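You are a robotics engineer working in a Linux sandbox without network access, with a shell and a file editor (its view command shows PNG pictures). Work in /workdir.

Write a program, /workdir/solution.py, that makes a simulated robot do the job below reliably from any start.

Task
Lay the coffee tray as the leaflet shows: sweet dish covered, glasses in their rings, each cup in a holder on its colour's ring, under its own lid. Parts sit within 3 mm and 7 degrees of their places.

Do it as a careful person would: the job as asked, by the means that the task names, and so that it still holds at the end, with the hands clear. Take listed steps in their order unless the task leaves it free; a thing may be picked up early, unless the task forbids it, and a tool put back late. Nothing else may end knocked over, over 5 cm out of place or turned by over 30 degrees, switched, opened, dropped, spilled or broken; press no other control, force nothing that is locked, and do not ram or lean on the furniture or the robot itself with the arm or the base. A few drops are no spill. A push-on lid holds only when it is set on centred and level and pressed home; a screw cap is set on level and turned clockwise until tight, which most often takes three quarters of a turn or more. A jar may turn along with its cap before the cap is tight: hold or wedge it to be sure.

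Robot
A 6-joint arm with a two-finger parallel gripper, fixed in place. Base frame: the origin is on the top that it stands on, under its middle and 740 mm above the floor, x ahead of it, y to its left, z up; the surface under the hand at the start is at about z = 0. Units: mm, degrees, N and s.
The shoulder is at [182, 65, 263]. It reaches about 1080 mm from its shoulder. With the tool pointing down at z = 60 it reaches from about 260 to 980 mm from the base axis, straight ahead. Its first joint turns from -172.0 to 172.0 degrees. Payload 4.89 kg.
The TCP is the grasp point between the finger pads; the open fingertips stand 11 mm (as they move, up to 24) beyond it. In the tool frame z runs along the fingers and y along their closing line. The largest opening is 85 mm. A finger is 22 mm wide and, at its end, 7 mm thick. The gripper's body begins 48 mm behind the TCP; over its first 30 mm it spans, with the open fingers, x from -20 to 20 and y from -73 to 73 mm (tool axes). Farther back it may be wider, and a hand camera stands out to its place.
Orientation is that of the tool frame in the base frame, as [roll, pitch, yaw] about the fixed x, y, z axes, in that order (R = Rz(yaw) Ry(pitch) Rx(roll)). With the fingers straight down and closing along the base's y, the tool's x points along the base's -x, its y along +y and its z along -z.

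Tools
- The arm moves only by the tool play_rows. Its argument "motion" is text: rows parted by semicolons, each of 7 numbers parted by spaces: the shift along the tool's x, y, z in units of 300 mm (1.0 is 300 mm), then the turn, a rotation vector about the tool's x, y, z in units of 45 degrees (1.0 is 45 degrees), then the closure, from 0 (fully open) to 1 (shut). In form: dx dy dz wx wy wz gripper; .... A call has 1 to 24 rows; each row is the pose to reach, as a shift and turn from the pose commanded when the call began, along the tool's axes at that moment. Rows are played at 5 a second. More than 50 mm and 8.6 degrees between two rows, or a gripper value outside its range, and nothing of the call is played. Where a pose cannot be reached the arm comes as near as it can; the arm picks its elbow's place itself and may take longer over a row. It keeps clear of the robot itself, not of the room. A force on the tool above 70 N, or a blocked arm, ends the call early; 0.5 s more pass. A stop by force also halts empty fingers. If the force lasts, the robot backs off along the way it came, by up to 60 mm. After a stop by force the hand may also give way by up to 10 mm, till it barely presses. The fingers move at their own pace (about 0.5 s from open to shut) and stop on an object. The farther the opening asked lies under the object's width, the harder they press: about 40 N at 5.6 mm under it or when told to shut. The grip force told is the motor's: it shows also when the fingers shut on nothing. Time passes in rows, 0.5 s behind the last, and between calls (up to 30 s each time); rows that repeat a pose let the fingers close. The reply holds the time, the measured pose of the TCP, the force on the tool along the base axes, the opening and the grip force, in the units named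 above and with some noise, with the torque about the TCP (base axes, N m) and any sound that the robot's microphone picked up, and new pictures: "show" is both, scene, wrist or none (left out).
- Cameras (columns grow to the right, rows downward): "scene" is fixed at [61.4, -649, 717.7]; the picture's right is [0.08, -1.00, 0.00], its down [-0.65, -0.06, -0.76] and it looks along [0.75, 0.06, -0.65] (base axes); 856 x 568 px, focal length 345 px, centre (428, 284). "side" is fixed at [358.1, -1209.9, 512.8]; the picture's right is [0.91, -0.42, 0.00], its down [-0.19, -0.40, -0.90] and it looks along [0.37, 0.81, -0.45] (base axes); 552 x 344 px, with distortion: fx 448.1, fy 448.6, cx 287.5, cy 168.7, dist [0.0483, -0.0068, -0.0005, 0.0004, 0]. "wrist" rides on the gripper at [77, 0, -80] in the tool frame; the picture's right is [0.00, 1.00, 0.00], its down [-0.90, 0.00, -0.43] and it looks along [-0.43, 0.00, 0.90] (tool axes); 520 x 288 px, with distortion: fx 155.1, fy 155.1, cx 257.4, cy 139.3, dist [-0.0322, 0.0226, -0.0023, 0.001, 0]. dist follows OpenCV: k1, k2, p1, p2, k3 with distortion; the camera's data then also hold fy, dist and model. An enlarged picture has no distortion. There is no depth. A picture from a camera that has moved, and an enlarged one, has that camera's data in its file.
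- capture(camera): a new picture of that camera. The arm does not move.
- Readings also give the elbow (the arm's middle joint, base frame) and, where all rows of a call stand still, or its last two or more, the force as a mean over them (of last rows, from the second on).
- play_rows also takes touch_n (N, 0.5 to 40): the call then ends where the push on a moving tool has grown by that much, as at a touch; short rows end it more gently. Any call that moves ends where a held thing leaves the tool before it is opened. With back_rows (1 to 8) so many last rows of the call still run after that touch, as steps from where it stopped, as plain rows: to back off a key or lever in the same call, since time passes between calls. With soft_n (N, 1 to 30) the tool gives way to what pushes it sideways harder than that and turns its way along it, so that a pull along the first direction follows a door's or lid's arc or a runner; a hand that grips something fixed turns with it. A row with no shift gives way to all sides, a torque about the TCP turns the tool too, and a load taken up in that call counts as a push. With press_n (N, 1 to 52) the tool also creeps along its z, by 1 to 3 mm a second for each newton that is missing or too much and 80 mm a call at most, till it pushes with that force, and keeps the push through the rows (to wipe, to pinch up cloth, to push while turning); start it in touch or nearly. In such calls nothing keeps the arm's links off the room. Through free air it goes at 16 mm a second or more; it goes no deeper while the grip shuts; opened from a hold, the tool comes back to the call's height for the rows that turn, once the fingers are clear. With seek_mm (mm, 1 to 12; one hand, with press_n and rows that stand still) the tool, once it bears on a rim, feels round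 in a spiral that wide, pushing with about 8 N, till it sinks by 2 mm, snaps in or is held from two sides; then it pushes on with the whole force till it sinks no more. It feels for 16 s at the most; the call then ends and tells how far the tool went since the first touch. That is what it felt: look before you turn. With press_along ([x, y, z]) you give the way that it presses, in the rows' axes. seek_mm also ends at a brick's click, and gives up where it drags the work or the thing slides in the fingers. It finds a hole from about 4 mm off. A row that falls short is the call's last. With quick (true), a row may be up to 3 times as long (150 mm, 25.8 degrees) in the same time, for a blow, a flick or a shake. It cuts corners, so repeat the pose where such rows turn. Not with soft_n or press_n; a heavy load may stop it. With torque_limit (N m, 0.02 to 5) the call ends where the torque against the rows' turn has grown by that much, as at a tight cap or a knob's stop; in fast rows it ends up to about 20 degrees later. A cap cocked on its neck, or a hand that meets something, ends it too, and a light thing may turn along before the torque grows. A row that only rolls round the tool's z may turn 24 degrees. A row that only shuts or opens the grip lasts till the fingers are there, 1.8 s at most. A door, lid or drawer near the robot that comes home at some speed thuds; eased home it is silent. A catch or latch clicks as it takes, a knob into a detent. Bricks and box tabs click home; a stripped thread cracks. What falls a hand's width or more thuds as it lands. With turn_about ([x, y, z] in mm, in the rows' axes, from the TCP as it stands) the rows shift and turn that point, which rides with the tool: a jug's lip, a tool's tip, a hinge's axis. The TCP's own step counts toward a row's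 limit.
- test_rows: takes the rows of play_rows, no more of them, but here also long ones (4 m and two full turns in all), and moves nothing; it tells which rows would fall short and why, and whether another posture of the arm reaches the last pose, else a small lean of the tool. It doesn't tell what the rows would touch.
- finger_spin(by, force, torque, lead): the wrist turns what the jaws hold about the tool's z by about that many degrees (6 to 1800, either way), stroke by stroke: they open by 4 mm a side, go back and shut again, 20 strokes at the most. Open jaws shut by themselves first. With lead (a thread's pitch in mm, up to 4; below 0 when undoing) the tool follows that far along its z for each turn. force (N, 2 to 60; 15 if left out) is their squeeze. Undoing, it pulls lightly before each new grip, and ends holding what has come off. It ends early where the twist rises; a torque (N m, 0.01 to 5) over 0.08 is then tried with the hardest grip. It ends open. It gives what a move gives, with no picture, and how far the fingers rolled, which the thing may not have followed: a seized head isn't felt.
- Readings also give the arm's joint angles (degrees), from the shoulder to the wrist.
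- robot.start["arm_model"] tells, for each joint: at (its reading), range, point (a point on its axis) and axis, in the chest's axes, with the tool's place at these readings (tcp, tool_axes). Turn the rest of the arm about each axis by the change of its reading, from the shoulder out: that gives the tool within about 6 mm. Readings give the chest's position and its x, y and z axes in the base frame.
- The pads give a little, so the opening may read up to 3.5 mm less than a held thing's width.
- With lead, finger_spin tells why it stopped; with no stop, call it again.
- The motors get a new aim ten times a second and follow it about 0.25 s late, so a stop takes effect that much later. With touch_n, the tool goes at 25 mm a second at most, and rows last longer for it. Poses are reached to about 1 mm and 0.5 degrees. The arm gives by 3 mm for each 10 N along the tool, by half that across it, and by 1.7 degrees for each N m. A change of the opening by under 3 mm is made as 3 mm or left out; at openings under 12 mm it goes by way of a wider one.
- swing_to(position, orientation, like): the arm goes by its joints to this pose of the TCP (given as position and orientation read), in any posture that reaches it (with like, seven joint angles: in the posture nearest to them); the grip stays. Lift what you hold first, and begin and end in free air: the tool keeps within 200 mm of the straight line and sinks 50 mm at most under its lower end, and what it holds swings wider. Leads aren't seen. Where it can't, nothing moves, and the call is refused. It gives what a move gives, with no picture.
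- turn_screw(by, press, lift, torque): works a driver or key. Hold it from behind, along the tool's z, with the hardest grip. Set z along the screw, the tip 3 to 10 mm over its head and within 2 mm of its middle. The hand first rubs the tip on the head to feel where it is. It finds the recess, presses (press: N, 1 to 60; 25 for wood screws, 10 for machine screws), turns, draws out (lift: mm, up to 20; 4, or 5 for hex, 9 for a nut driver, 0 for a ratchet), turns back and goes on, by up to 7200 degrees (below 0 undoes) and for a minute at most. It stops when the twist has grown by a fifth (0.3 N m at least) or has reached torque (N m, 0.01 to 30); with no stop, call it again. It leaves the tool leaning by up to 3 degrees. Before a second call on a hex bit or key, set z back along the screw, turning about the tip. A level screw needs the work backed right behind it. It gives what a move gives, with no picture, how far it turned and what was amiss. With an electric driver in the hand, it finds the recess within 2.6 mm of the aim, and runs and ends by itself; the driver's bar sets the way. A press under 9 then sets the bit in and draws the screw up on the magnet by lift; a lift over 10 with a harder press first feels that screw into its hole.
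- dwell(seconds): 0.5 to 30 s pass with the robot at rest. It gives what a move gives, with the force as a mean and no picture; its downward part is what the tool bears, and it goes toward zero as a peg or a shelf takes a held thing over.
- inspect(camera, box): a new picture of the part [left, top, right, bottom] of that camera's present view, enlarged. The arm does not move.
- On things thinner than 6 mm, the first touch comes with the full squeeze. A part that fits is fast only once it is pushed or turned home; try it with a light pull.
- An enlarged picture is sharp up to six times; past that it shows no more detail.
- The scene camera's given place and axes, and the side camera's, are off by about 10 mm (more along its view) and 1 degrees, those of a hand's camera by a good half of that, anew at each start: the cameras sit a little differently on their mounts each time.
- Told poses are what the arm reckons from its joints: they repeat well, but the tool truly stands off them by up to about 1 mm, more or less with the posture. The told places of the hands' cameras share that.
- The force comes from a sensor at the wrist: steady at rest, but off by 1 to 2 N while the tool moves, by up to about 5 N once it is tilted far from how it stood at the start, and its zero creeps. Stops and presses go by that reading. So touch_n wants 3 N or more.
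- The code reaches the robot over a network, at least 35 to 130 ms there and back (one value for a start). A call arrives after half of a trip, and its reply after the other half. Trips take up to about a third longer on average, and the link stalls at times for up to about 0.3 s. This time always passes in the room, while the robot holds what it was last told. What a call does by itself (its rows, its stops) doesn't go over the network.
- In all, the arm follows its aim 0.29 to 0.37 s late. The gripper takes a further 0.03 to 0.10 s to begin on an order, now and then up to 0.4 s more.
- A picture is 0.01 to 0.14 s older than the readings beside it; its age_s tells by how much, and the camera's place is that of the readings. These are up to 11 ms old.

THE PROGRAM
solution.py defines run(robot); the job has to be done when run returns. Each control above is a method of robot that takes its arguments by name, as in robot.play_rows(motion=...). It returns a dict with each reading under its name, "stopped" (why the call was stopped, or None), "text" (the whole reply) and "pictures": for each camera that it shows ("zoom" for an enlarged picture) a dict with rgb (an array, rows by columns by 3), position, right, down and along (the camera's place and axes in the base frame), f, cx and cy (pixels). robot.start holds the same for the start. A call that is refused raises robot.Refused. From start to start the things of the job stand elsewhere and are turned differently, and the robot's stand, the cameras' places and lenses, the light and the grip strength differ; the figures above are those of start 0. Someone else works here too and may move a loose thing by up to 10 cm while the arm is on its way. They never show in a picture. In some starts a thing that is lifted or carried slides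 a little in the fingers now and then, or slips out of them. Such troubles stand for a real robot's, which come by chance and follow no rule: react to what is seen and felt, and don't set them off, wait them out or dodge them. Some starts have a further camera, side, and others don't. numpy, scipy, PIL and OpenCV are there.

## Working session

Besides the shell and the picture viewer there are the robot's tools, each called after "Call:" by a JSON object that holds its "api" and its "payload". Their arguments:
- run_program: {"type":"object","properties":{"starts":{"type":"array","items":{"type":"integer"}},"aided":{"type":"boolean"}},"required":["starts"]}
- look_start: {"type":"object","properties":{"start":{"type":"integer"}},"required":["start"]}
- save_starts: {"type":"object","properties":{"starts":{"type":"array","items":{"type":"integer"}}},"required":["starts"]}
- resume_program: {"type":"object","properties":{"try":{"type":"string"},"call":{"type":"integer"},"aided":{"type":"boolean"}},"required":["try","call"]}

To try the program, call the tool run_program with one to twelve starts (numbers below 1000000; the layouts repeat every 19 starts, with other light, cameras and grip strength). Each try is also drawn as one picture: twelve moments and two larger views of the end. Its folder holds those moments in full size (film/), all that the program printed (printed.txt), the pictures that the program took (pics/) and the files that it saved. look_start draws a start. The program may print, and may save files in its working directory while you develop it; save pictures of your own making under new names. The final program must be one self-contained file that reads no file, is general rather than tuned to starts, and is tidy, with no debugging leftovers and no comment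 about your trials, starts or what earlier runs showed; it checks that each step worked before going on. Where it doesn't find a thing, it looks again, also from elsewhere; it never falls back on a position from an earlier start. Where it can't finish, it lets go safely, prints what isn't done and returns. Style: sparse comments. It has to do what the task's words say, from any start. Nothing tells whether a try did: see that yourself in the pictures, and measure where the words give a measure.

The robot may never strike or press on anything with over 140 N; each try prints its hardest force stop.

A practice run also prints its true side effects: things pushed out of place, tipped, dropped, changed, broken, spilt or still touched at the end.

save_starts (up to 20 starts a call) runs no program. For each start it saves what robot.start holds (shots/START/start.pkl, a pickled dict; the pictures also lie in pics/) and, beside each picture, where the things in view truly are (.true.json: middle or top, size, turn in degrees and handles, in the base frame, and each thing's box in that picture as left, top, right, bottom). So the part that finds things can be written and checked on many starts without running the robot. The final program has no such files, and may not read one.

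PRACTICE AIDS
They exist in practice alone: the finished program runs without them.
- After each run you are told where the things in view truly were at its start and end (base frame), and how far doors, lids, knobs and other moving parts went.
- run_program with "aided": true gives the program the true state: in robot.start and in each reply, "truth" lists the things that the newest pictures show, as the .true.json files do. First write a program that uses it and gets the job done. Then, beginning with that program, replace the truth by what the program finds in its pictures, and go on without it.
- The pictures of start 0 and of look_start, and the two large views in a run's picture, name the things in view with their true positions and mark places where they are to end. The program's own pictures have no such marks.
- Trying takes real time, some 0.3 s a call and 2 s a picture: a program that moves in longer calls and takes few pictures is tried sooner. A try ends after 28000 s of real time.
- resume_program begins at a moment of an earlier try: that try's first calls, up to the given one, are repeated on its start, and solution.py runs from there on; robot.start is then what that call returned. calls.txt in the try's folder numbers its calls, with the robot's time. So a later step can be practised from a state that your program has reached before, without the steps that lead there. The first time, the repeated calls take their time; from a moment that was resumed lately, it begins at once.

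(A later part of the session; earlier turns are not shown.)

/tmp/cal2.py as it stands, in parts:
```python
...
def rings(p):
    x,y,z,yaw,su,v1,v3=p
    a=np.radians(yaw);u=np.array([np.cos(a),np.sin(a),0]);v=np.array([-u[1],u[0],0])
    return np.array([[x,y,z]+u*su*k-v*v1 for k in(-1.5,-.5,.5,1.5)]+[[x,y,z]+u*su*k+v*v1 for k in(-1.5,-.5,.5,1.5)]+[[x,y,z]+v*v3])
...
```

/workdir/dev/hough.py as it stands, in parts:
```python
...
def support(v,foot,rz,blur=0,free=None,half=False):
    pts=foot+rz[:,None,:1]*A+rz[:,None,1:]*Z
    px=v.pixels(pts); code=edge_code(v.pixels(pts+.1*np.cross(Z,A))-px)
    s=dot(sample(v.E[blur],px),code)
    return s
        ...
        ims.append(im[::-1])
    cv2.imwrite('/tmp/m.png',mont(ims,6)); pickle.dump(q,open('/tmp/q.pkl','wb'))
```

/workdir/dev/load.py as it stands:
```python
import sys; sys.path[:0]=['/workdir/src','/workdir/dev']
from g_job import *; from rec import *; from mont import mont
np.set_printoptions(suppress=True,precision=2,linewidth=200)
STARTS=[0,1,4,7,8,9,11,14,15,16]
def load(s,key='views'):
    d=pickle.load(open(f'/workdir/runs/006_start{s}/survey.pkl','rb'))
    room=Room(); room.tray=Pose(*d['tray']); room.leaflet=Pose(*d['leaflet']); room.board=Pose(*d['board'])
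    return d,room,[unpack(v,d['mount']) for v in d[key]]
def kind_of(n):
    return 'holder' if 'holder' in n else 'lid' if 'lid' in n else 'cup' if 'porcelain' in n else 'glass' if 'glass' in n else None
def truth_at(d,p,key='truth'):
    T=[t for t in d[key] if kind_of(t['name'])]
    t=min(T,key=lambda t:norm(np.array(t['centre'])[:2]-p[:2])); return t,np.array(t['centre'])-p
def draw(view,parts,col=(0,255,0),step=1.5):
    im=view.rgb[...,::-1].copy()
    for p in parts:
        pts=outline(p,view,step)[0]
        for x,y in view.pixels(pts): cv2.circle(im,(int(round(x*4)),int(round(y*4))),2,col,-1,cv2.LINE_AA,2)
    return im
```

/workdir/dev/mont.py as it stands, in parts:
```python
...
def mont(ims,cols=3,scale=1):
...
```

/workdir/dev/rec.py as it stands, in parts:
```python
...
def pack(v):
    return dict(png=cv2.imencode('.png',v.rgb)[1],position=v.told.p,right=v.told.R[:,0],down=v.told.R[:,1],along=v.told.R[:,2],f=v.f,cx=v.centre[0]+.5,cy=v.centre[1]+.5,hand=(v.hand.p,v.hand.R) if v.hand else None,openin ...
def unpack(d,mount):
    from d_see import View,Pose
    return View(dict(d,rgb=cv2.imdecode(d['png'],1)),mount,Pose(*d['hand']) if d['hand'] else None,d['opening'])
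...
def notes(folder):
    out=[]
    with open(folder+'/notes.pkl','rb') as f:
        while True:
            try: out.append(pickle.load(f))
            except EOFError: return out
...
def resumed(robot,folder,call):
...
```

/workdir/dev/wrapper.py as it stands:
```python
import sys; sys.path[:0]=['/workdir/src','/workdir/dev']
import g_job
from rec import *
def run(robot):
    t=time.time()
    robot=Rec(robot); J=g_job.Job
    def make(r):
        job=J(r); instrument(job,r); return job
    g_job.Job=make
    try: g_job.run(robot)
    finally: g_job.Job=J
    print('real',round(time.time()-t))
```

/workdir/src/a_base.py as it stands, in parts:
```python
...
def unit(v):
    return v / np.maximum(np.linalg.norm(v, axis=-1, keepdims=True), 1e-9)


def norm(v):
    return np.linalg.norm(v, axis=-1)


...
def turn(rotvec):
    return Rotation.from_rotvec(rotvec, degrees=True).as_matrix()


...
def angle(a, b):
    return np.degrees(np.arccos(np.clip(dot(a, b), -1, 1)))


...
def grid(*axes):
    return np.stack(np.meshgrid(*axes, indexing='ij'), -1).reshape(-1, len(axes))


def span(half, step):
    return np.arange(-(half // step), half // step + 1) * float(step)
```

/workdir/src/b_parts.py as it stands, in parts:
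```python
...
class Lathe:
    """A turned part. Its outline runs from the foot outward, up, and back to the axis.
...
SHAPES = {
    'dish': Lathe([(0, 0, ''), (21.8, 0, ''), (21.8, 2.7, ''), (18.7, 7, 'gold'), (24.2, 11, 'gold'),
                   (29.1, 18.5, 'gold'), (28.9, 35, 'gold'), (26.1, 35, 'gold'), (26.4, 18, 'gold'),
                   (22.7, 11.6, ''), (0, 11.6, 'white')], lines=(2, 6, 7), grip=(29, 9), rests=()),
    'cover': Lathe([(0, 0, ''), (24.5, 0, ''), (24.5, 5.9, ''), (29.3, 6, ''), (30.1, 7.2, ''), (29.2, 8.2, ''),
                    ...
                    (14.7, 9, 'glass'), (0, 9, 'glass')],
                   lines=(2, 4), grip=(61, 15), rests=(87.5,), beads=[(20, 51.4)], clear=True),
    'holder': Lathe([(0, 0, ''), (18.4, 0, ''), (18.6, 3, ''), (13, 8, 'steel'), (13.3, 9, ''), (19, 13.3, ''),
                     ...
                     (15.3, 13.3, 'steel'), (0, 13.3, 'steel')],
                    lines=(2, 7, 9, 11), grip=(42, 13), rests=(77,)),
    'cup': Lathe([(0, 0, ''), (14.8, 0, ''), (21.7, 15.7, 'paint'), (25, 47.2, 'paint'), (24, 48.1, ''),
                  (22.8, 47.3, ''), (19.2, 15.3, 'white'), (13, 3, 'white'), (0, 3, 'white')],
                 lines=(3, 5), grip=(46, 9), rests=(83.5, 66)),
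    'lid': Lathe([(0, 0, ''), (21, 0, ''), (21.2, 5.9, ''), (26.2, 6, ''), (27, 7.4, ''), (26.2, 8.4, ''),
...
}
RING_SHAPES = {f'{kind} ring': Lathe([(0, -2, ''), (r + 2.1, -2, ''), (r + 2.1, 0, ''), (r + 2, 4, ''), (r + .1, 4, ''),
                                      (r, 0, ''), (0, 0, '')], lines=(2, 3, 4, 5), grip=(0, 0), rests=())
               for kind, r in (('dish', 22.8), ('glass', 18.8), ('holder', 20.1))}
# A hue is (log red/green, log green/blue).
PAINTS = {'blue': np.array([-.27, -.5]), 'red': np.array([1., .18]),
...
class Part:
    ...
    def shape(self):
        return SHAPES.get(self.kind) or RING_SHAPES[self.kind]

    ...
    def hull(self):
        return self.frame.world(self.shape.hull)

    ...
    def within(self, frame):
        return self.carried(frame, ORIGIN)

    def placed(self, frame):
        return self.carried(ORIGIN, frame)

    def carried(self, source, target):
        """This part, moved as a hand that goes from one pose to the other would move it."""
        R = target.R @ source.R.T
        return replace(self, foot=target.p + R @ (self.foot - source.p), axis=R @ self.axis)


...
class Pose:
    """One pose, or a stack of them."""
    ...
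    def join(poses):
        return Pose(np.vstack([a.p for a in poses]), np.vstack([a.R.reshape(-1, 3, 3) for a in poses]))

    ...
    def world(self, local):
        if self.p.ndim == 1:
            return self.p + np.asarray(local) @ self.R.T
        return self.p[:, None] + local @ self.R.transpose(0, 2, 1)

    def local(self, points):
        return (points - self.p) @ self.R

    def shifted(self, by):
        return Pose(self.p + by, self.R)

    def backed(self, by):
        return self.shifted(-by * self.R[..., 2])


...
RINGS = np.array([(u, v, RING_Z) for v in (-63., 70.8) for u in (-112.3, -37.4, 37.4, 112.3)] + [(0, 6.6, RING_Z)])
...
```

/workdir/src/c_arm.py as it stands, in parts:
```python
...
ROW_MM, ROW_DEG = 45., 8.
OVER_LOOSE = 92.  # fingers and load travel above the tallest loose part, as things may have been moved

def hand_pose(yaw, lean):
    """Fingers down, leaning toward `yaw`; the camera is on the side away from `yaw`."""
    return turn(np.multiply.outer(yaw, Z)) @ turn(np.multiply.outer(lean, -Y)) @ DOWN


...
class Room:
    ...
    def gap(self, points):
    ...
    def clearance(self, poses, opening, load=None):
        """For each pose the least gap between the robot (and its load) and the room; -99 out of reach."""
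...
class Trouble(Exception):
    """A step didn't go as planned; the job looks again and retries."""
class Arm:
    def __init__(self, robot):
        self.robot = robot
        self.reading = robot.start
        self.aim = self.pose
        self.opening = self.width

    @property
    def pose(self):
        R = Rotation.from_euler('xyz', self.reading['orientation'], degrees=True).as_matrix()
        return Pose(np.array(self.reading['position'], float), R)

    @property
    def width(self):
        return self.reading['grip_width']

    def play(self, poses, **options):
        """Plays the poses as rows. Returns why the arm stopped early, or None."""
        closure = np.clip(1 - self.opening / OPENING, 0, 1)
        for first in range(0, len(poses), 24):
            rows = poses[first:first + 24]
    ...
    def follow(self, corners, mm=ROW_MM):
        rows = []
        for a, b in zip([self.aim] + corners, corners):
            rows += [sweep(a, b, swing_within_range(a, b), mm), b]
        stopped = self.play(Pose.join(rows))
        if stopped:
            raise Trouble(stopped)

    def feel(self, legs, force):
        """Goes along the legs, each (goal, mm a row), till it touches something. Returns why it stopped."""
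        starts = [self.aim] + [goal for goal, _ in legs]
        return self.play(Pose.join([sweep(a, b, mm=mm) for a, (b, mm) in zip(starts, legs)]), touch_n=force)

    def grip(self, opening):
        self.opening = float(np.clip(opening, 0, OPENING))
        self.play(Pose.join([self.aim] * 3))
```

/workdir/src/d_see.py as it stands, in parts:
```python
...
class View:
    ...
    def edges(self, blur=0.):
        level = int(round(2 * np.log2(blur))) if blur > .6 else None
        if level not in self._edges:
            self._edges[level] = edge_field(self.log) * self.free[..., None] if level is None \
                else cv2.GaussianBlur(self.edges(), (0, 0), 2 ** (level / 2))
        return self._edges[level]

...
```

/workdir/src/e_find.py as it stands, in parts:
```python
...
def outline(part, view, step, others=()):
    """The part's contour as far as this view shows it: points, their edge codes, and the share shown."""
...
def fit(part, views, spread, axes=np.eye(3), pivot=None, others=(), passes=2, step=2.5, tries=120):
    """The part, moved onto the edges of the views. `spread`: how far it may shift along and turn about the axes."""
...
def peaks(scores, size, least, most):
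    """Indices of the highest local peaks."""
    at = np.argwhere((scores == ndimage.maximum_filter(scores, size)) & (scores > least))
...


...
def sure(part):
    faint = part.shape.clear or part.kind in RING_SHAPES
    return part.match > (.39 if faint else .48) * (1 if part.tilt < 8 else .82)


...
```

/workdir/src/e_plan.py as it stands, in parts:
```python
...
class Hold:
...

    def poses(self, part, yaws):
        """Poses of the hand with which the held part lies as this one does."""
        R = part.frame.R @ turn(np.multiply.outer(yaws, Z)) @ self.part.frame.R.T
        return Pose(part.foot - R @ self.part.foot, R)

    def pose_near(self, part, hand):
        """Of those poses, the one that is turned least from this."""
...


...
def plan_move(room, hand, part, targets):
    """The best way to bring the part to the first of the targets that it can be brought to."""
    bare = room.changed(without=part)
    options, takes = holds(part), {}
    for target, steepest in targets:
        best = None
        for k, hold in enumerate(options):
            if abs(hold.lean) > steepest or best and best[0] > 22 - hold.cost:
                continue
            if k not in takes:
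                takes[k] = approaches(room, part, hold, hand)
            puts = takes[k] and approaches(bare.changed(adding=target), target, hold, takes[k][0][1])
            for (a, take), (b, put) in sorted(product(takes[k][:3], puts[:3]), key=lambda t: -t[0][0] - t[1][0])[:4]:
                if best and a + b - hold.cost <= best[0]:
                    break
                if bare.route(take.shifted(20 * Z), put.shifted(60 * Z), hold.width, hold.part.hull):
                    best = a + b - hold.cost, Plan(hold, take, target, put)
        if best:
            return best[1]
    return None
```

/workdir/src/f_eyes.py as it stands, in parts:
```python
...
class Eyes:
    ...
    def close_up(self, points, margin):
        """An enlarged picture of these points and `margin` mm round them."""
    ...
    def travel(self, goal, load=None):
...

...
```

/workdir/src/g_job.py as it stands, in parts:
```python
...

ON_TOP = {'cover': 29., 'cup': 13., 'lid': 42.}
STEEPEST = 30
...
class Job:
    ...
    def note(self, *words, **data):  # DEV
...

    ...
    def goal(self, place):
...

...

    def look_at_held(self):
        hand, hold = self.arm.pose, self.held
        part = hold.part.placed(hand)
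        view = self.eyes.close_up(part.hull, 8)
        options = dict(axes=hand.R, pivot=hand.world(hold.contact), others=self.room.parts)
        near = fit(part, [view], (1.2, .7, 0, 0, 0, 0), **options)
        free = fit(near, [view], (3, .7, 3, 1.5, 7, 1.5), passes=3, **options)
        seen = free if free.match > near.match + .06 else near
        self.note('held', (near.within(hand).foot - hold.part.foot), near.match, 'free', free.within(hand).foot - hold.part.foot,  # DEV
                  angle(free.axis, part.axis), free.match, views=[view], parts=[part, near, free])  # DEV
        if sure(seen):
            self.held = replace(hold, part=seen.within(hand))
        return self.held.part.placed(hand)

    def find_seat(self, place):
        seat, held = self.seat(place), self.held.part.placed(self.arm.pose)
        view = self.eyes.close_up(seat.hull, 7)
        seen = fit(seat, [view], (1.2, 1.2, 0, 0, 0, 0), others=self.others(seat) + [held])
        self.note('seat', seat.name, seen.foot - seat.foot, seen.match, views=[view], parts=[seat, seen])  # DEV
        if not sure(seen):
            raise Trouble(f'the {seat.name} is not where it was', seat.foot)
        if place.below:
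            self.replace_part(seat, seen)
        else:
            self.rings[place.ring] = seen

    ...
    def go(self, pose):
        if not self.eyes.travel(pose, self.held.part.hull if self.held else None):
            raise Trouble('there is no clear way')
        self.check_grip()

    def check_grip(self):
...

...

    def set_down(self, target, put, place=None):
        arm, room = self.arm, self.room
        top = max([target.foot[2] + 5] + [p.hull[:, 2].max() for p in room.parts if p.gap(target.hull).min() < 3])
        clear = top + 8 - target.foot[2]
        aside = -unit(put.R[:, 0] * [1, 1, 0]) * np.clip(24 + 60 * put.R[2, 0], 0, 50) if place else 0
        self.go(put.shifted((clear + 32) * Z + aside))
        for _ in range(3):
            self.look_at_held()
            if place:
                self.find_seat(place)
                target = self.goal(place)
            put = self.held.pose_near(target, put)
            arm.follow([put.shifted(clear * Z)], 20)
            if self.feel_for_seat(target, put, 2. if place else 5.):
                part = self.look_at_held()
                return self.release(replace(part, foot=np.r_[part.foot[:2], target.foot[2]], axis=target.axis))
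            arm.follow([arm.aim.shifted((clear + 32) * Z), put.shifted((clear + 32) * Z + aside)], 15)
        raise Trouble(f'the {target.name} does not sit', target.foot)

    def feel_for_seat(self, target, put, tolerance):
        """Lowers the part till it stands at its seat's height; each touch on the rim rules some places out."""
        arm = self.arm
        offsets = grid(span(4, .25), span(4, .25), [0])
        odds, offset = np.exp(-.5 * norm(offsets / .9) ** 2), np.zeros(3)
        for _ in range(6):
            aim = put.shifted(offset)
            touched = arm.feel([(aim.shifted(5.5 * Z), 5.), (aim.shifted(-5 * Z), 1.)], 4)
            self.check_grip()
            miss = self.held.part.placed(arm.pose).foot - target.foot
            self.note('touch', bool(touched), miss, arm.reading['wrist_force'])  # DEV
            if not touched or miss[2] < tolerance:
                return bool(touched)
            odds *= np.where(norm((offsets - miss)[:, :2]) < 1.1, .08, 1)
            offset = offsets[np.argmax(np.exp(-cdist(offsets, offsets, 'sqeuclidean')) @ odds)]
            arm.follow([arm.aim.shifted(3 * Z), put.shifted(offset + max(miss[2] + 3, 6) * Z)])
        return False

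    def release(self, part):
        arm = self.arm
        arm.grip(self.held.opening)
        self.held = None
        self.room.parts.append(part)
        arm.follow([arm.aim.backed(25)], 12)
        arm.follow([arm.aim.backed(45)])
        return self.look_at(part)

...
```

View /tmp/m.png

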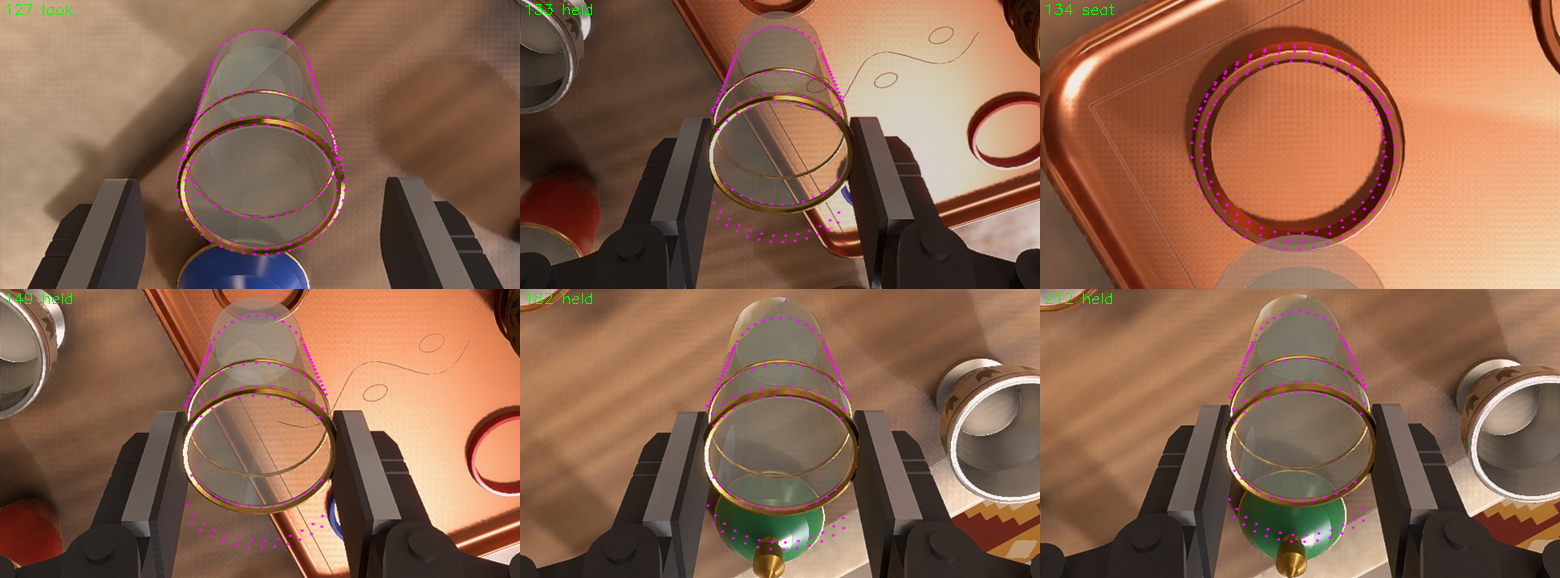

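```bash
cd /workdir; cat > solution.py <<'E'
import sys; sys.path[:0]=['/workdir/src','/workdir/dev']
from g_job import *
from rec import *
def run(robot):
    robot,job=resumed(robot,'011_start0',71)
    arm,room=job.arm,job.room
    arm.opening=85
    out=[]
    for k in (8,5,1):
        part=job.rings[k]
        views=[]
        for lean,back in ((0,70),(28,60),(-25,90)):
            for yaw in range(0,360,72):
                R=hand_pose(float(yaw+lean),float(lean))
                pose=Pose(part.at(0),R).backed(back)
                if room.clearance(Pose.join([pose]),85)[0]>6 and job.eyes.travel(pose):
                    views.append(pack(job.eyes.close_up(part.hull,8)))
        print(k,len(views))
        out.append((part,views))
    pickle.dump((out,job.eyes.mount),open('shapes.pkl','wb'))
E
```

```text
(no output)
```

Call:
{"api": "resume_program", "payload": {"try": "011_start0", "call": 71}}

```text
start 0: the program ran to its end; ended at 255 s after 77 calls; force stops 0; side effects: none; picture: runs/014_start0/film.png
truly, at the start (base frame, mm): coffee tray middle [689.0, -350.0, 19.0], turned 45.0 degrees; cup holder middle [467.0, -436.0, 35.0], turned 45.0 degrees; blue porcelain cup middle [844.0, -408.0, 36.0], turned 137.0 degrees; blue cup lid middle [363.0, -571.0, 34.0], turned -123.0 degrees; small water glass middle [552.0, -733.0, 45.0], turned 156.0 degrees; cup holder middle [939.0, -216.0, 35.0], turned -86.0 degrees; red porcelain cup middle [491.0, -544.0, 36.0], turned -166.0 degrees; red cup lid middle [1046.0, -166.0, 34.0], turned -26.0 degrees; small water glass middle [370.0, -476.0, 45.0], turned -161.0 degrees; cup holder middle [684.0, -586.0, 35.0], turned -103.0 degrees; green porcelain cup middle [943.0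, -61.0, 36.0], turned 81.0 degrees; green cup lid middle [601.0, -668.0, 34.0], turned -139.0 degrees; small water glass middle [775.0, -127.0, 45.0], turned 45.0 degrees; cup holder middle [839.0, -191.0, 35.0], turned 45.0 degrees; yellow porcelain cup middle [457.0, -694.0, 36.0], turned 4.0 degrees; yellow cup lid middle [803.0, -45.0, 34.0], turned -78.0 degrees
truly, at the end (base frame, mm): coffee tray middle [689.0, -350.0, 19.0], turned 45.0 degrees; cup holder middle [467.0, -436.0, 35.0], turned 45.0 degrees; blue porcelain cup middle [844.0, -408.0, 36.0], turned 137.0 degrees; blue cup lid middle [363.0, -571.0, 34.0], turned -123.0 degrees; small water glass middle [552.0, -733.0, 45.0], turned 156.0 degrees; cup holder middle [939.0, -216.0, 35.0], turned -86.0 degrees; red porcelain cup middle [491.0, -544.0, 36.0], turned -166.0 degrees; red cup lid middle [1046.0, -166.0, 34.0], turned -26.0 degrees; small water glass middle [370.0, -476.0, 45.0], turned -161.0 degrees; cup holder middle [684.0, -586.0, 35.0], turned -103.0 degrees; green porcelain cup middle [943.0, -61.0, 36.0], turned 81.0 degrees; green cup lid middle [601.0, -668.0, 34.0], turned -139.0 degrees; small water glass middle [775.0, -127.0, 45.0], turned 45.0 degrees; cup holder middle [839.0, -191.0, 35.0], turned 45.0 degrees; yellow porcelain cup middle [457.0, -694.0, 36.0], turned 4.0 degrees; yellow cup lid middle [803.0, -45.0, 34.0], turned -78.0 degrees
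8 12
5 9
1 12
```

```bash
cd /workdir; cat > /tmp/hr.py <<'E'
import sys; sys.path[:0]=['/workdir/dev']
import hough as h
from load import *
from scipy.optimize import minimize
out,mount=pickle.load(open('/workdir/runs/014_start0/shapes.pkl','rb'))
q=pickle.load(open('/tmp/q.pkl','rb'))
ims=[];pics=[];feet=[]
for p,vs in out:
    vs=[unpack(v,q[:6]) for v in vs]
    for v in vs: v.E={0:v.edges(),1:v.edges(1.5)}
    rs=np.arange(15,29,.1); zs=np.arange(-3,8,.1); rz=grid(rs,zs)
    def H(foot,rz=rz,b=0): return sum(h.support(v,foot,rz,b).mean(1) for v in vs)/len(vs)
    c=grid(np.arange(16,28,.4),np.arange(-1,6,.5))
    r=minimize(lambda d:-(np.maximum(H(p.foot+np.r_[d,0],c),0)**4).sum(),[0,0],method='Powell',options=dict(xtol=.02,direc=np.eye(2)*.4))
    foot=p.foot+np.r_[r.x,0]; feet.append(foot); M=H(foot).reshape(len(rs),len(zs))
    print(p.name,r.x,[(round(float(rs[i]),1),round(float(zs[j]),1),round(float(M[i,j]),2)) for i,j in peaks(M,7,.2,8)])
    im=cv2.resize(cv2.applyColorMap(np.clip(M.T*330,0,255).astype(np.uint8),cv2.COLORMAP_INFERNO),None,fx=3,fy=3)
    cv2.polylines(im,[np.round((p.shape.rz-[15,-3])*30).astype(np.int32)],False,(0,255,0),1)
    ims.append(im[::-1]); pics.append(vs[len(vs)//2].rgb[:,50:470,::-1])
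pickle.dump(feet,open('/tmp/feet.pkl','wb'))
cv2.imwrite('/tmp/m.png',mont(ims+pics,3))
E
python /tmp/hr.py
```

```text
dish ring [ 0.64 -0.23] [(23.1, 3.6, 0.75), (21.7, -0.4, 0.73), (24.8, 3.6, 0.71), (24.6, 2.9, 0.71), (25.4, -0.3, 0.59), (23.6, -1.6, 0.55), (22.1, -2.8, 0.53), (25.4, -2.6, 0.51)]
glass ring [-0.    0.33] [(19.6, 3.7, 0.83), (18.2, -0.3, 0.75), (21.2, 3.0, 0.74), (21.4, 3.6, 0.73), (22.0, -0.4, 0.64), (20.0, -1.4, 0.55), (18.5, -2.8, 0.55), (21.4, 0.7, 0.53)]
holder ring [0.1  0.04] [(20.6, 3.6, 0.76), (22.5, 3.3, 0.74), (19.2, -0.4, 0.73), (23.2, -0.2, 0.65), (21.1, -1.9, 0.52), (21.2, -2.9, 0.52), (23.4, -2.5, 0.52), (22.9, -2.5, 0.52)]
```

View /tmp/m.png

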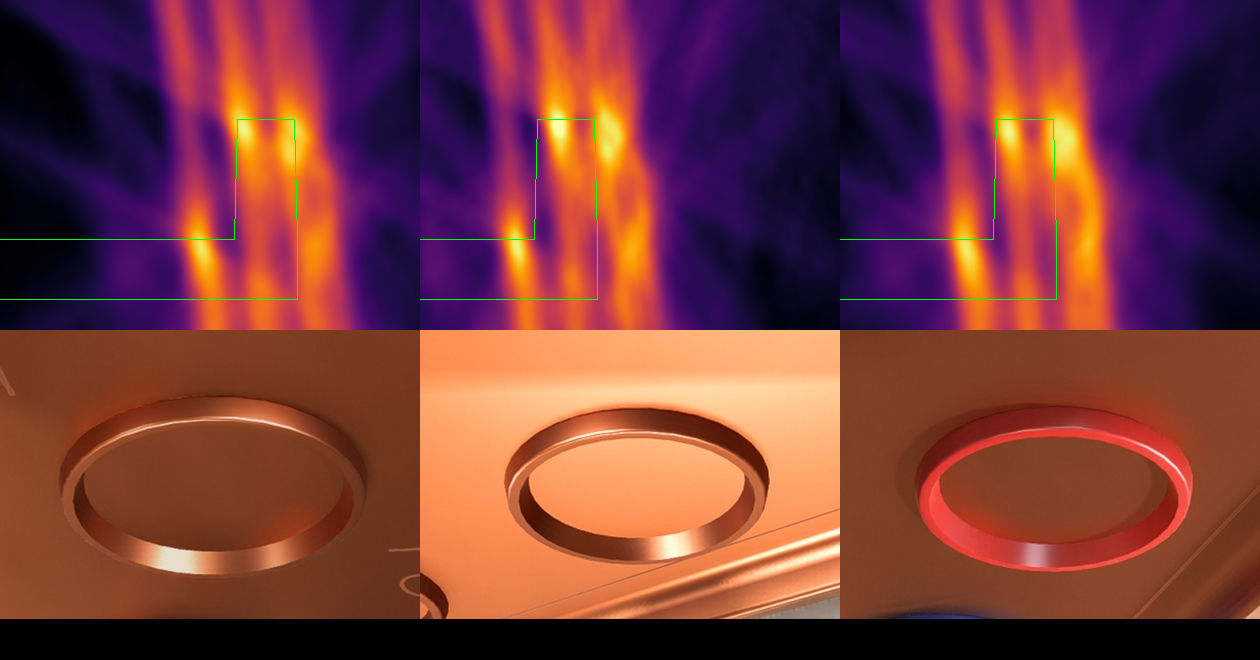

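```bash
cd /workdir; python - <<'E'
def sub(f,a,b,n=1):
    s=open(f).read(); assert a in s,(f,a); open(f,'w').write(s.replace(a,b,n))
s=open('src/b_parts.py').read()
a=s.index("RING_SHAPES = {"); b=s.index("# A hue is")
s=s[:a]+'''RING_SHAPES = {f'{kind} ring': Lathe([(0, -2, ''), (r + 3.8, -2, ''), (r + 3.8, -.2, ''), (r + 3.1, 3.6, ''),
                                      (r + 1.4, 3.7, ''), (r, -.2, ''), (0, -.2, '')],
                                     lines=(2, 3, 4, 5), grip=(0, 0), rests=())
               for kind, r in (('dish', 21.7), ('glass', 18.2), ('holder', 19.2))}
'''+s[b:]
s=s.replace("(21.8, 0, ''), (21.8, 2.7, '')","(21.1, 0, ''), (21.1, 2.7, '')")
open('src/b_parts.py','w').write(s)
sub('src/e_find.py',"""    faint = part.shape.clear or part.kind in RING_SHAPES
    return part.match > (.39 if faint else .48)""","""    return part.match > (.39 if part.shape.clear else .48)""")
E
cat > /tmp/t.py <<'E'
import sys; sys.path[:0]=['/workdir/dev']
from load import *
out,mount=pickle.load(open('/workdir/runs/014_start0/shapes.pkl','rb')); feet=pickle.load(open('/tmp/feet.pkl','rb'))
for (p,vs),f in zip(out,feet):
    p=replace(p,foot=f); E=[]
    for d in vs:
        v=unpack(d,mount); a=fit(replace(p,foot=p.foot+[1,-1,0]),[v],(1.2,1.2,0,0,0,0))
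        u=unit((p.foot-v.eye)*[1,1,0]); w=np.cross(Z,u); E.append([(a.foot-p.foot)@u,(a.foot-p.foot)@w,a.match])
    print(p.name,np.mean(E,0),np.std(E,0))
N=notes('/workdir/runs/013_start0')
for n in N:
    if n['words'][0]=='seat' and 'ring' in n['words'][1]:
        v=unpack(n['views'][0],n['mount']); p=n['parts'][0]
        a=fit(p,[v],(1.2,1.2,0,0,0,0),others=[n['held'].part.placed(v.hand)]); k=np.argmin(norm(n['room'].tray.world(RINGS)-a.foot))
        print(n['n'],p.name,k,n['room'].tray.local(a.foot)-RINGS[k],round(a.match,2))
E
python /tmp/t.py
```

```text
dish ring [-0.5  -0.04  0.65] [0.25 0.21 0.1 ]
glass ring [-0.37 -0.01  0.66] [0.12 0.17 0.07]
holder ring [-0.65 -0.02  0.66] [0.37 0.18 0.07]
82 dish ring 8 [ 0.27 -0.58 -0.5 ] 0.72
134 glass ring 4 [ 0.26  0.53 -0.5 ] 0.69
150 glass ring 4 [ 0.47  1.16 -0.5 ] 0.61
166 glass ring 4 [ 0.69  1.15 -0.5 ] 0.6
379 glass ring 4 [ 0.4  0.9 -0.5] 0.72
398 glass ring 5 [ 0.48  0.74 -0.5 ] 0.72
417 glass ring 6 [ 0.63  0.34 -0.5 ] 0.71
436 glass ring 7 [ 0.77 -0.13 -0.5 ] 0.7
455 holder ring 0 [-0.38  0.61 -0.5 ] 0.75
474 holder ring 1 [-0.25  0.3  -0.5 ] 0.7
493 holder ring 2 [ 0.04  0.34 -0.5 ] 0.75
512 holder ring 3 [ 0.27 -0.13 -0.5 ] 0.72
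```

```bash
cd /workdir; python - <<'E'
def sub(f,a,b,n=1):
    s=open(f).read(); assert a in s,(f,a); open(f,'w').write(s.replace(a,b,n))
s=open('src/g_job.py').read()
a=s.index("    def look_at_held"); b=s.index("    def find_seat")
s=s[:a]+'''    def look_at_held(self):
        """Corrects where the held part is thought to sit, as it may have slid or turned in the fingers."""
        hand, hold = self.arm.pose, self.held
        part = hold.part.placed(hand)
        view = self.eyes.close_up(hand.world(hold.load), 8)
        options = dict(axes=hand.R, pivot=hand.world(hold.contact), others=self.room.parts)
        near = fit(part, [view], (1.2, .7, 0, 0, 0, 0), **options)
        slides = [0 * Z] if near.match > .6 else [s * way for s in (0, 6, 12, 18) for way in (-Z, hand.R[:, 2])]
        rough = [fit(replace(part, foot=part.foot + slide), [view], (3, .7, 3, 1.5, 7, 1.5), step=4, **options)
                 for slide in slides]
        free = fit(max(rough, key=lambda p: p.match), [view], (1, .5, 1, 1, 2, 1), **options)
        seen = free if free.match > near.match + .07 else near
        self.note('held', (near.within(hand).foot - hold.part.foot), near.match, 'free', free.within(hand).foot - hold.part.foot,  # DEV
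                  angle(free.axis, part.axis), free.match, views=[view], parts=[part, near, free])  # DEV
        if sure(seen):
            self.held = replace(hold, part=seen.within(hand))
        return self.held.part.placed(hand)

'''+s[b:]
a=s.index("    def set_down"); b=s.index("    def release")
s=s[:a]+'''    def set_down(self, target, put, place=None):
        arm, room = self.arm, self.room
        top = max([target.foot[2] + 5] + [p.hull[:, 2].max() for p in room.parts if p.gap(target.hull).min() < 3])
        above = (top + 40 - target.foot[2]) * Z
        aside = -unit(put.R[:, 0] * [1, 1, 0]) * np.clip(24 + 60 * put.R[2, 0], 0, 50) if place else 0
        self.go(put.shifted(above + aside))
        for _ in range(3):
            self.look_at_held()
            if place:
                self.find_seat(place)
                target = self.goal(place)
            put = self.held.pose_near(target, put)
            if room.clearance(Pose.join([put, put.shifted(above / 2)]), arm.width).min() < -1:
                raise Trouble(f'there is no room for the hand to set the {target.name} down')
            arm.follow([put.shifted(above - 16 * Z)], 20)
            part = self.feel_for_seat(target, put, 2. if place else 5.)
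            if part:
                return self.release(replace(part, foot=np.r_[part.foot[:2], target.foot[2]], axis=target.axis))
            arm.follow([arm.aim.shifted(above - (arm.aim.p - put.p) * Z), put.shifted(above + aside)], 15)
        raise Trouble(f'the {target.name} does not sit', target.foot)

    def feel_for_seat(self, target, put, tolerance):
        """Lowers the part till it stands at its seat's height; each touch on the rim rules some places out."""
        arm = self.arm
        offsets = grid(span(4, .25), span(4, .25), [0])
        odds, offset = np.exp(-.5 * norm(offsets / .9) ** 2), np.zeros(3)
        for _ in range(5):
            aim = put.shifted(offset)
            touched = arm.feel([(aim.shifted(7 * Z), 4.), (aim.shifted(-5 * Z), 1.)], 4)
            self.check_grip()
            expected, part = self.held.part.placed(arm.pose), self.look_at_held()
            miss = part.foot - target.foot
            self.note('touch', bool(touched), miss, arm.reading['wrist_force'])  # DEV
            if touched and miss[2] < tolerance and angle(part.axis, target.axis) < 6:
                return part
            if not touched or miss[2] > 9 or norm(part.foot - expected.foot) > 2:
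                break
            odds *= np.where(norm((offsets - miss)[:, :2]) < 1.2, .08, 1)
            offset = offsets[np.argmax(np.exp(-cdist(offsets, offsets, 'sqeuclidean')) @ odds)]
            arm.follow([arm.aim.shifted(3 * Z), put.shifted(offset + max(miss[2] + 3, 8) * Z)])
        return None

'''+s[b:]
s=s.replace("self.held.part.hull if self.held else None","self.held.load if self.held else None")
s=s.replace("'cover': 29., 'cup': 13., 'lid': 42.","'cover': 29.6, 'cup': 13., 'lid': 42.")
open('src/g_job.py','w').write(s)
sub('src/e_plan.py','''    def poses(self, part, yaws):''','''    @property
    def load(self):
        """Points round the part, and round where it would be after a slide."""
        return np.vstack([self.part.hull, self.part.hull + 14 * Z])

    def poses(self, part, yaws):''')
sub('src/e_plan.py',"hold.width, hold.part.hull)","hold.width, hold.load)")
sub('src/c_arm.py',"OVER_LOOSE = 92.","OVER_LOOSE = 86.")
sub('src/b_parts.py',"grip=(61, 15)","grip=(61, 20)")
sub('src/b_parts.py',"grip=(42, 13)","grip=(42, 19)")
sub('src/b_parts.py',"grip=(29, 9)","grip=(29, 14)")
sub('src/b_parts.py',"grip=(46, 9)","grip=(46, 10.5)")
E
cat > /tmp/t.py <<'E'
import sys; sys.path[:0]=['/workdir/dev']
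from load import *
import types
N=[n for n in notes('/workdir/runs/013_start0') if n['words'][0]=='held']
for n in N[2:6]+N[-4:]:
    v=unpack(n['views'][0],n['mount']); job=Job.__new__(Job); job.room=n['room']; job.held=n['held']
    if n['held'].part.kind=='glass': job.held=N[4]['held']
    job.arm=types.SimpleNamespace(pose=v.hand); job.eyes=types.SimpleNamespace(close_up=lambda *a:v)
    job.note=lambda *w,**k: print(n['n'],*map(fmt,w))
    t=time.time(); job.look_at_held(); print(round(time.time()-t,1))
E
python /tmp/t.py; cp dev/wrapper.py solution.py
```

```text
114 held [-0.3 0.6 -0.0] 0.56 free [-0.4 0.5 1.0] 0.85 0.56
0.2
118 held [0.2 0.2 0.0] 0.57 free [-0.1 0.2 0.7] 0.47 0.59
0.2
133 held [-0.4 1.0 -0.0] 0.27 free [-0.8 0.1 13.8] 0.75 0.65
0.2
149 held [-0.8 0.8 0.0] 0.28 free [-0.5 -0.3 13.6] 1.01 0.65
0.2
644 held [0.3 0.3 0.0] 0.54 free [1.1 0.2 -0.2] 1.78 0.58
0.2
648 held [0.1 0.3 0.0] 0.59 free [0.7 -0.0 0.5] 1.77 0.61
0.2
663 held [0.4 -0.7 0.0] 0.45 free [1.5 -0.7 -1.9] 1.82 0.58
0.2
667 held [0.1 0.1 -0.0] 0.56 free [1.8 0.0 4.9] 10.38 0.40
0.2
```

```bash
cd /workdir; cat > /tmp/t.py <<'E'
import sys; sys.path[:0]=['/workdir/dev']
from load import *
n=[n for n in notes('/workdir/runs/013_start0') if n['n']==667 and n['views']][0]
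v=unpack(n['views'][0],n['mount']); hand=v.hand; hold=n['held']; part=hold.part.placed(hand)
options = dict(axes=hand.R, pivot=hand.world(hold.contact), others=n['room'].parts)
ims=[]
for s in (0,6,12,18):
  for step in (4,2.5):
    a=fit(replace(part, foot=part.foot -s*Z), [v], (3, .7, 3, 1.5, 7, 1.5), step=step, **options)
    print(s,step,a.within(hand).foot-hold.part.foot,round(angle(a.axis,part.axis),1),round(a.match,2),outline(a,v,step,n['room'].parts)[2])
    if step==4: ims.append(draw(v,[a],(255,0,255),2)[:,80:440])
cv2.imwrite('/tmp/m.png',mont(ims,4))
E
python /tmp/t.py
```

```text
0 4 [ 2.14 -0.34  5.49] 8.7 0.42 0.6666666666666666
0 2.5 [0.91 0.09 0.84] 2.5 0.54 0.7407407407407407
6 4 [ 2.7  -0.41  7.89] 3.9 0.38 0.66
6 2.5 [ 4.34 -0.87 10.74] 3.8 0.35 0.6604938271604939
12 4 [ 4.09 -1.12 10.71] 4.3 0.35 0.65
12 2.5 [ 3.71 -0.72 11.18] 2.3 0.35 0.6455696202531646
18 4 [ 4.52 -0.85 11.78] 5.6 0.37 0.6732673267326733
18 2.5 [ 5.47 -1.5  14.1 ] 5.7 0.37 0.7222222222222222
```

View /tmp/m.png

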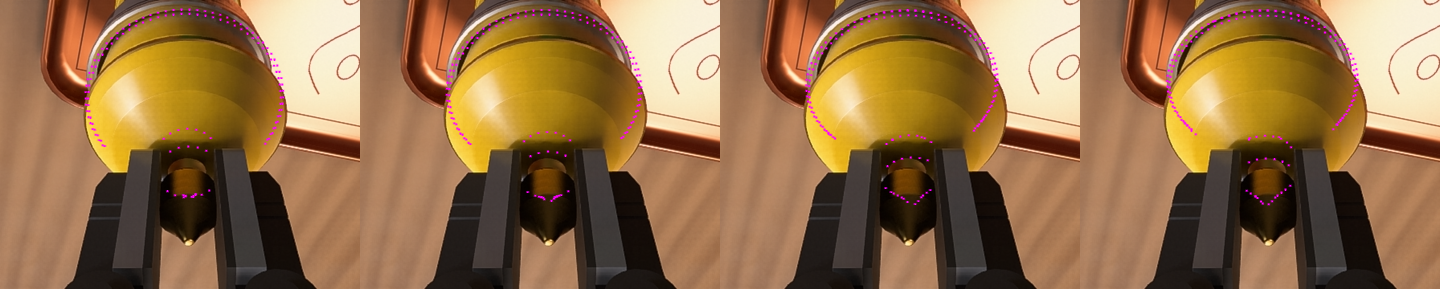

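```bash
cd /workdir; python - <<'E'
def sub(f,a,b,n=1):
    s=open(f).read(); assert a in s,(f,a); open(f,'w').write(s.replace(a,b,n))
sub('src/g_job.py','''        slides = [0 * Z] if near.match > .6 else [s * way for s in (0, 6, 12, 18) for way in (-Z, hand.R[:, 2])]
        rough = [fit(replace(part, foot=part.foot + slide), [view], (3, .7, 3, 1.5, 7, 1.5), step=4, **options)
                 for slide in slides]
        free = fit(max(rough, key=lambda p: p.match), [view], (1, .5, 1, 1, 2, 1), **options)
''','''        grip = Pose(options['pivot'], hand.R)
        slid = [part.carried(grip, Pose(grip.p + slide * way, grip.R @ turn(pitch * Y)))
                for slide, way, pitch in product(range(0, 22, 3), (-Z, hand.R[:, 2]), (-14, 0, 14)) if near.match < .6]
        rough = [fit(p, [view], (1.8, .7, 1.5, 1, 5, 1), passes=1, step=4, **options) for p in slid]
        free = fit(max(rough + [near], key=lambda p: p.match), [view], (1, .5, 1, 1, 2, 1), **options)
''')
E
cat > /tmp/t.py <<'E'
import sys; sys.path[:0]=['/workdir/dev']
from load import *
import types
N=[n for n in notes('/workdir/runs/013_start0') if n['words'][0]=='held']
for n in N[2:7]+N[-4:]:
    v=unpack(n['views'][0],n['mount']); job=Job.__new__(Job); job.room=n['room']; job.held=n['held']
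    if n['held'].part.kind=='glass': job.held=N[4]['held']
    job.arm=types.SimpleNamespace(pose=v.hand); job.eyes=types.SimpleNamespace(close_up=lambda *a:v)
    job.note=lambda *w,**k: print(n['n'],*map(fmt,w))
    t=time.time(); job.look_at_held()
print(time.time()-t)
E
python /tmp/t.py
```

```text
114 held [-0.3 0.6 -0.0] 0.56 free [-0.5 0.6 0.8] 0.57 0.57
118 held [0.2 0.2 0.0] 0.57 free [-0.1 0.1 0.7] 0.38 0.59
133 held [-0.4 1.0 -0.0] 0.27 free [-0.7 0.1 13.8] 0.65 0.65
149 held [-0.8 0.8 0.0] 0.28 free [-0.4 -0.3 13.5] 0.99 0.65
165 held [-0.9 1.3 0.0] 0.23 free [-0.3 -0.6 12.6] 1.32 0.65
644 held [0.3 0.3 0.0] 0.54 free [1.2 0.3 -0.9] 1.20 0.57
648 held [0.1 0.3 0.0] 0.59 free [0.7 -0.0 0.1] 1.27 0.61
663 held [0.4 -0.7 0.0] 0.45 free [1.4 -0.7 -1.8] 1.78 0.58
667 held [0.1 0.1 -0.0] 0.56 free [0.3 -0.1 0.1] 0.62 0.57
0.5596280097961426
```

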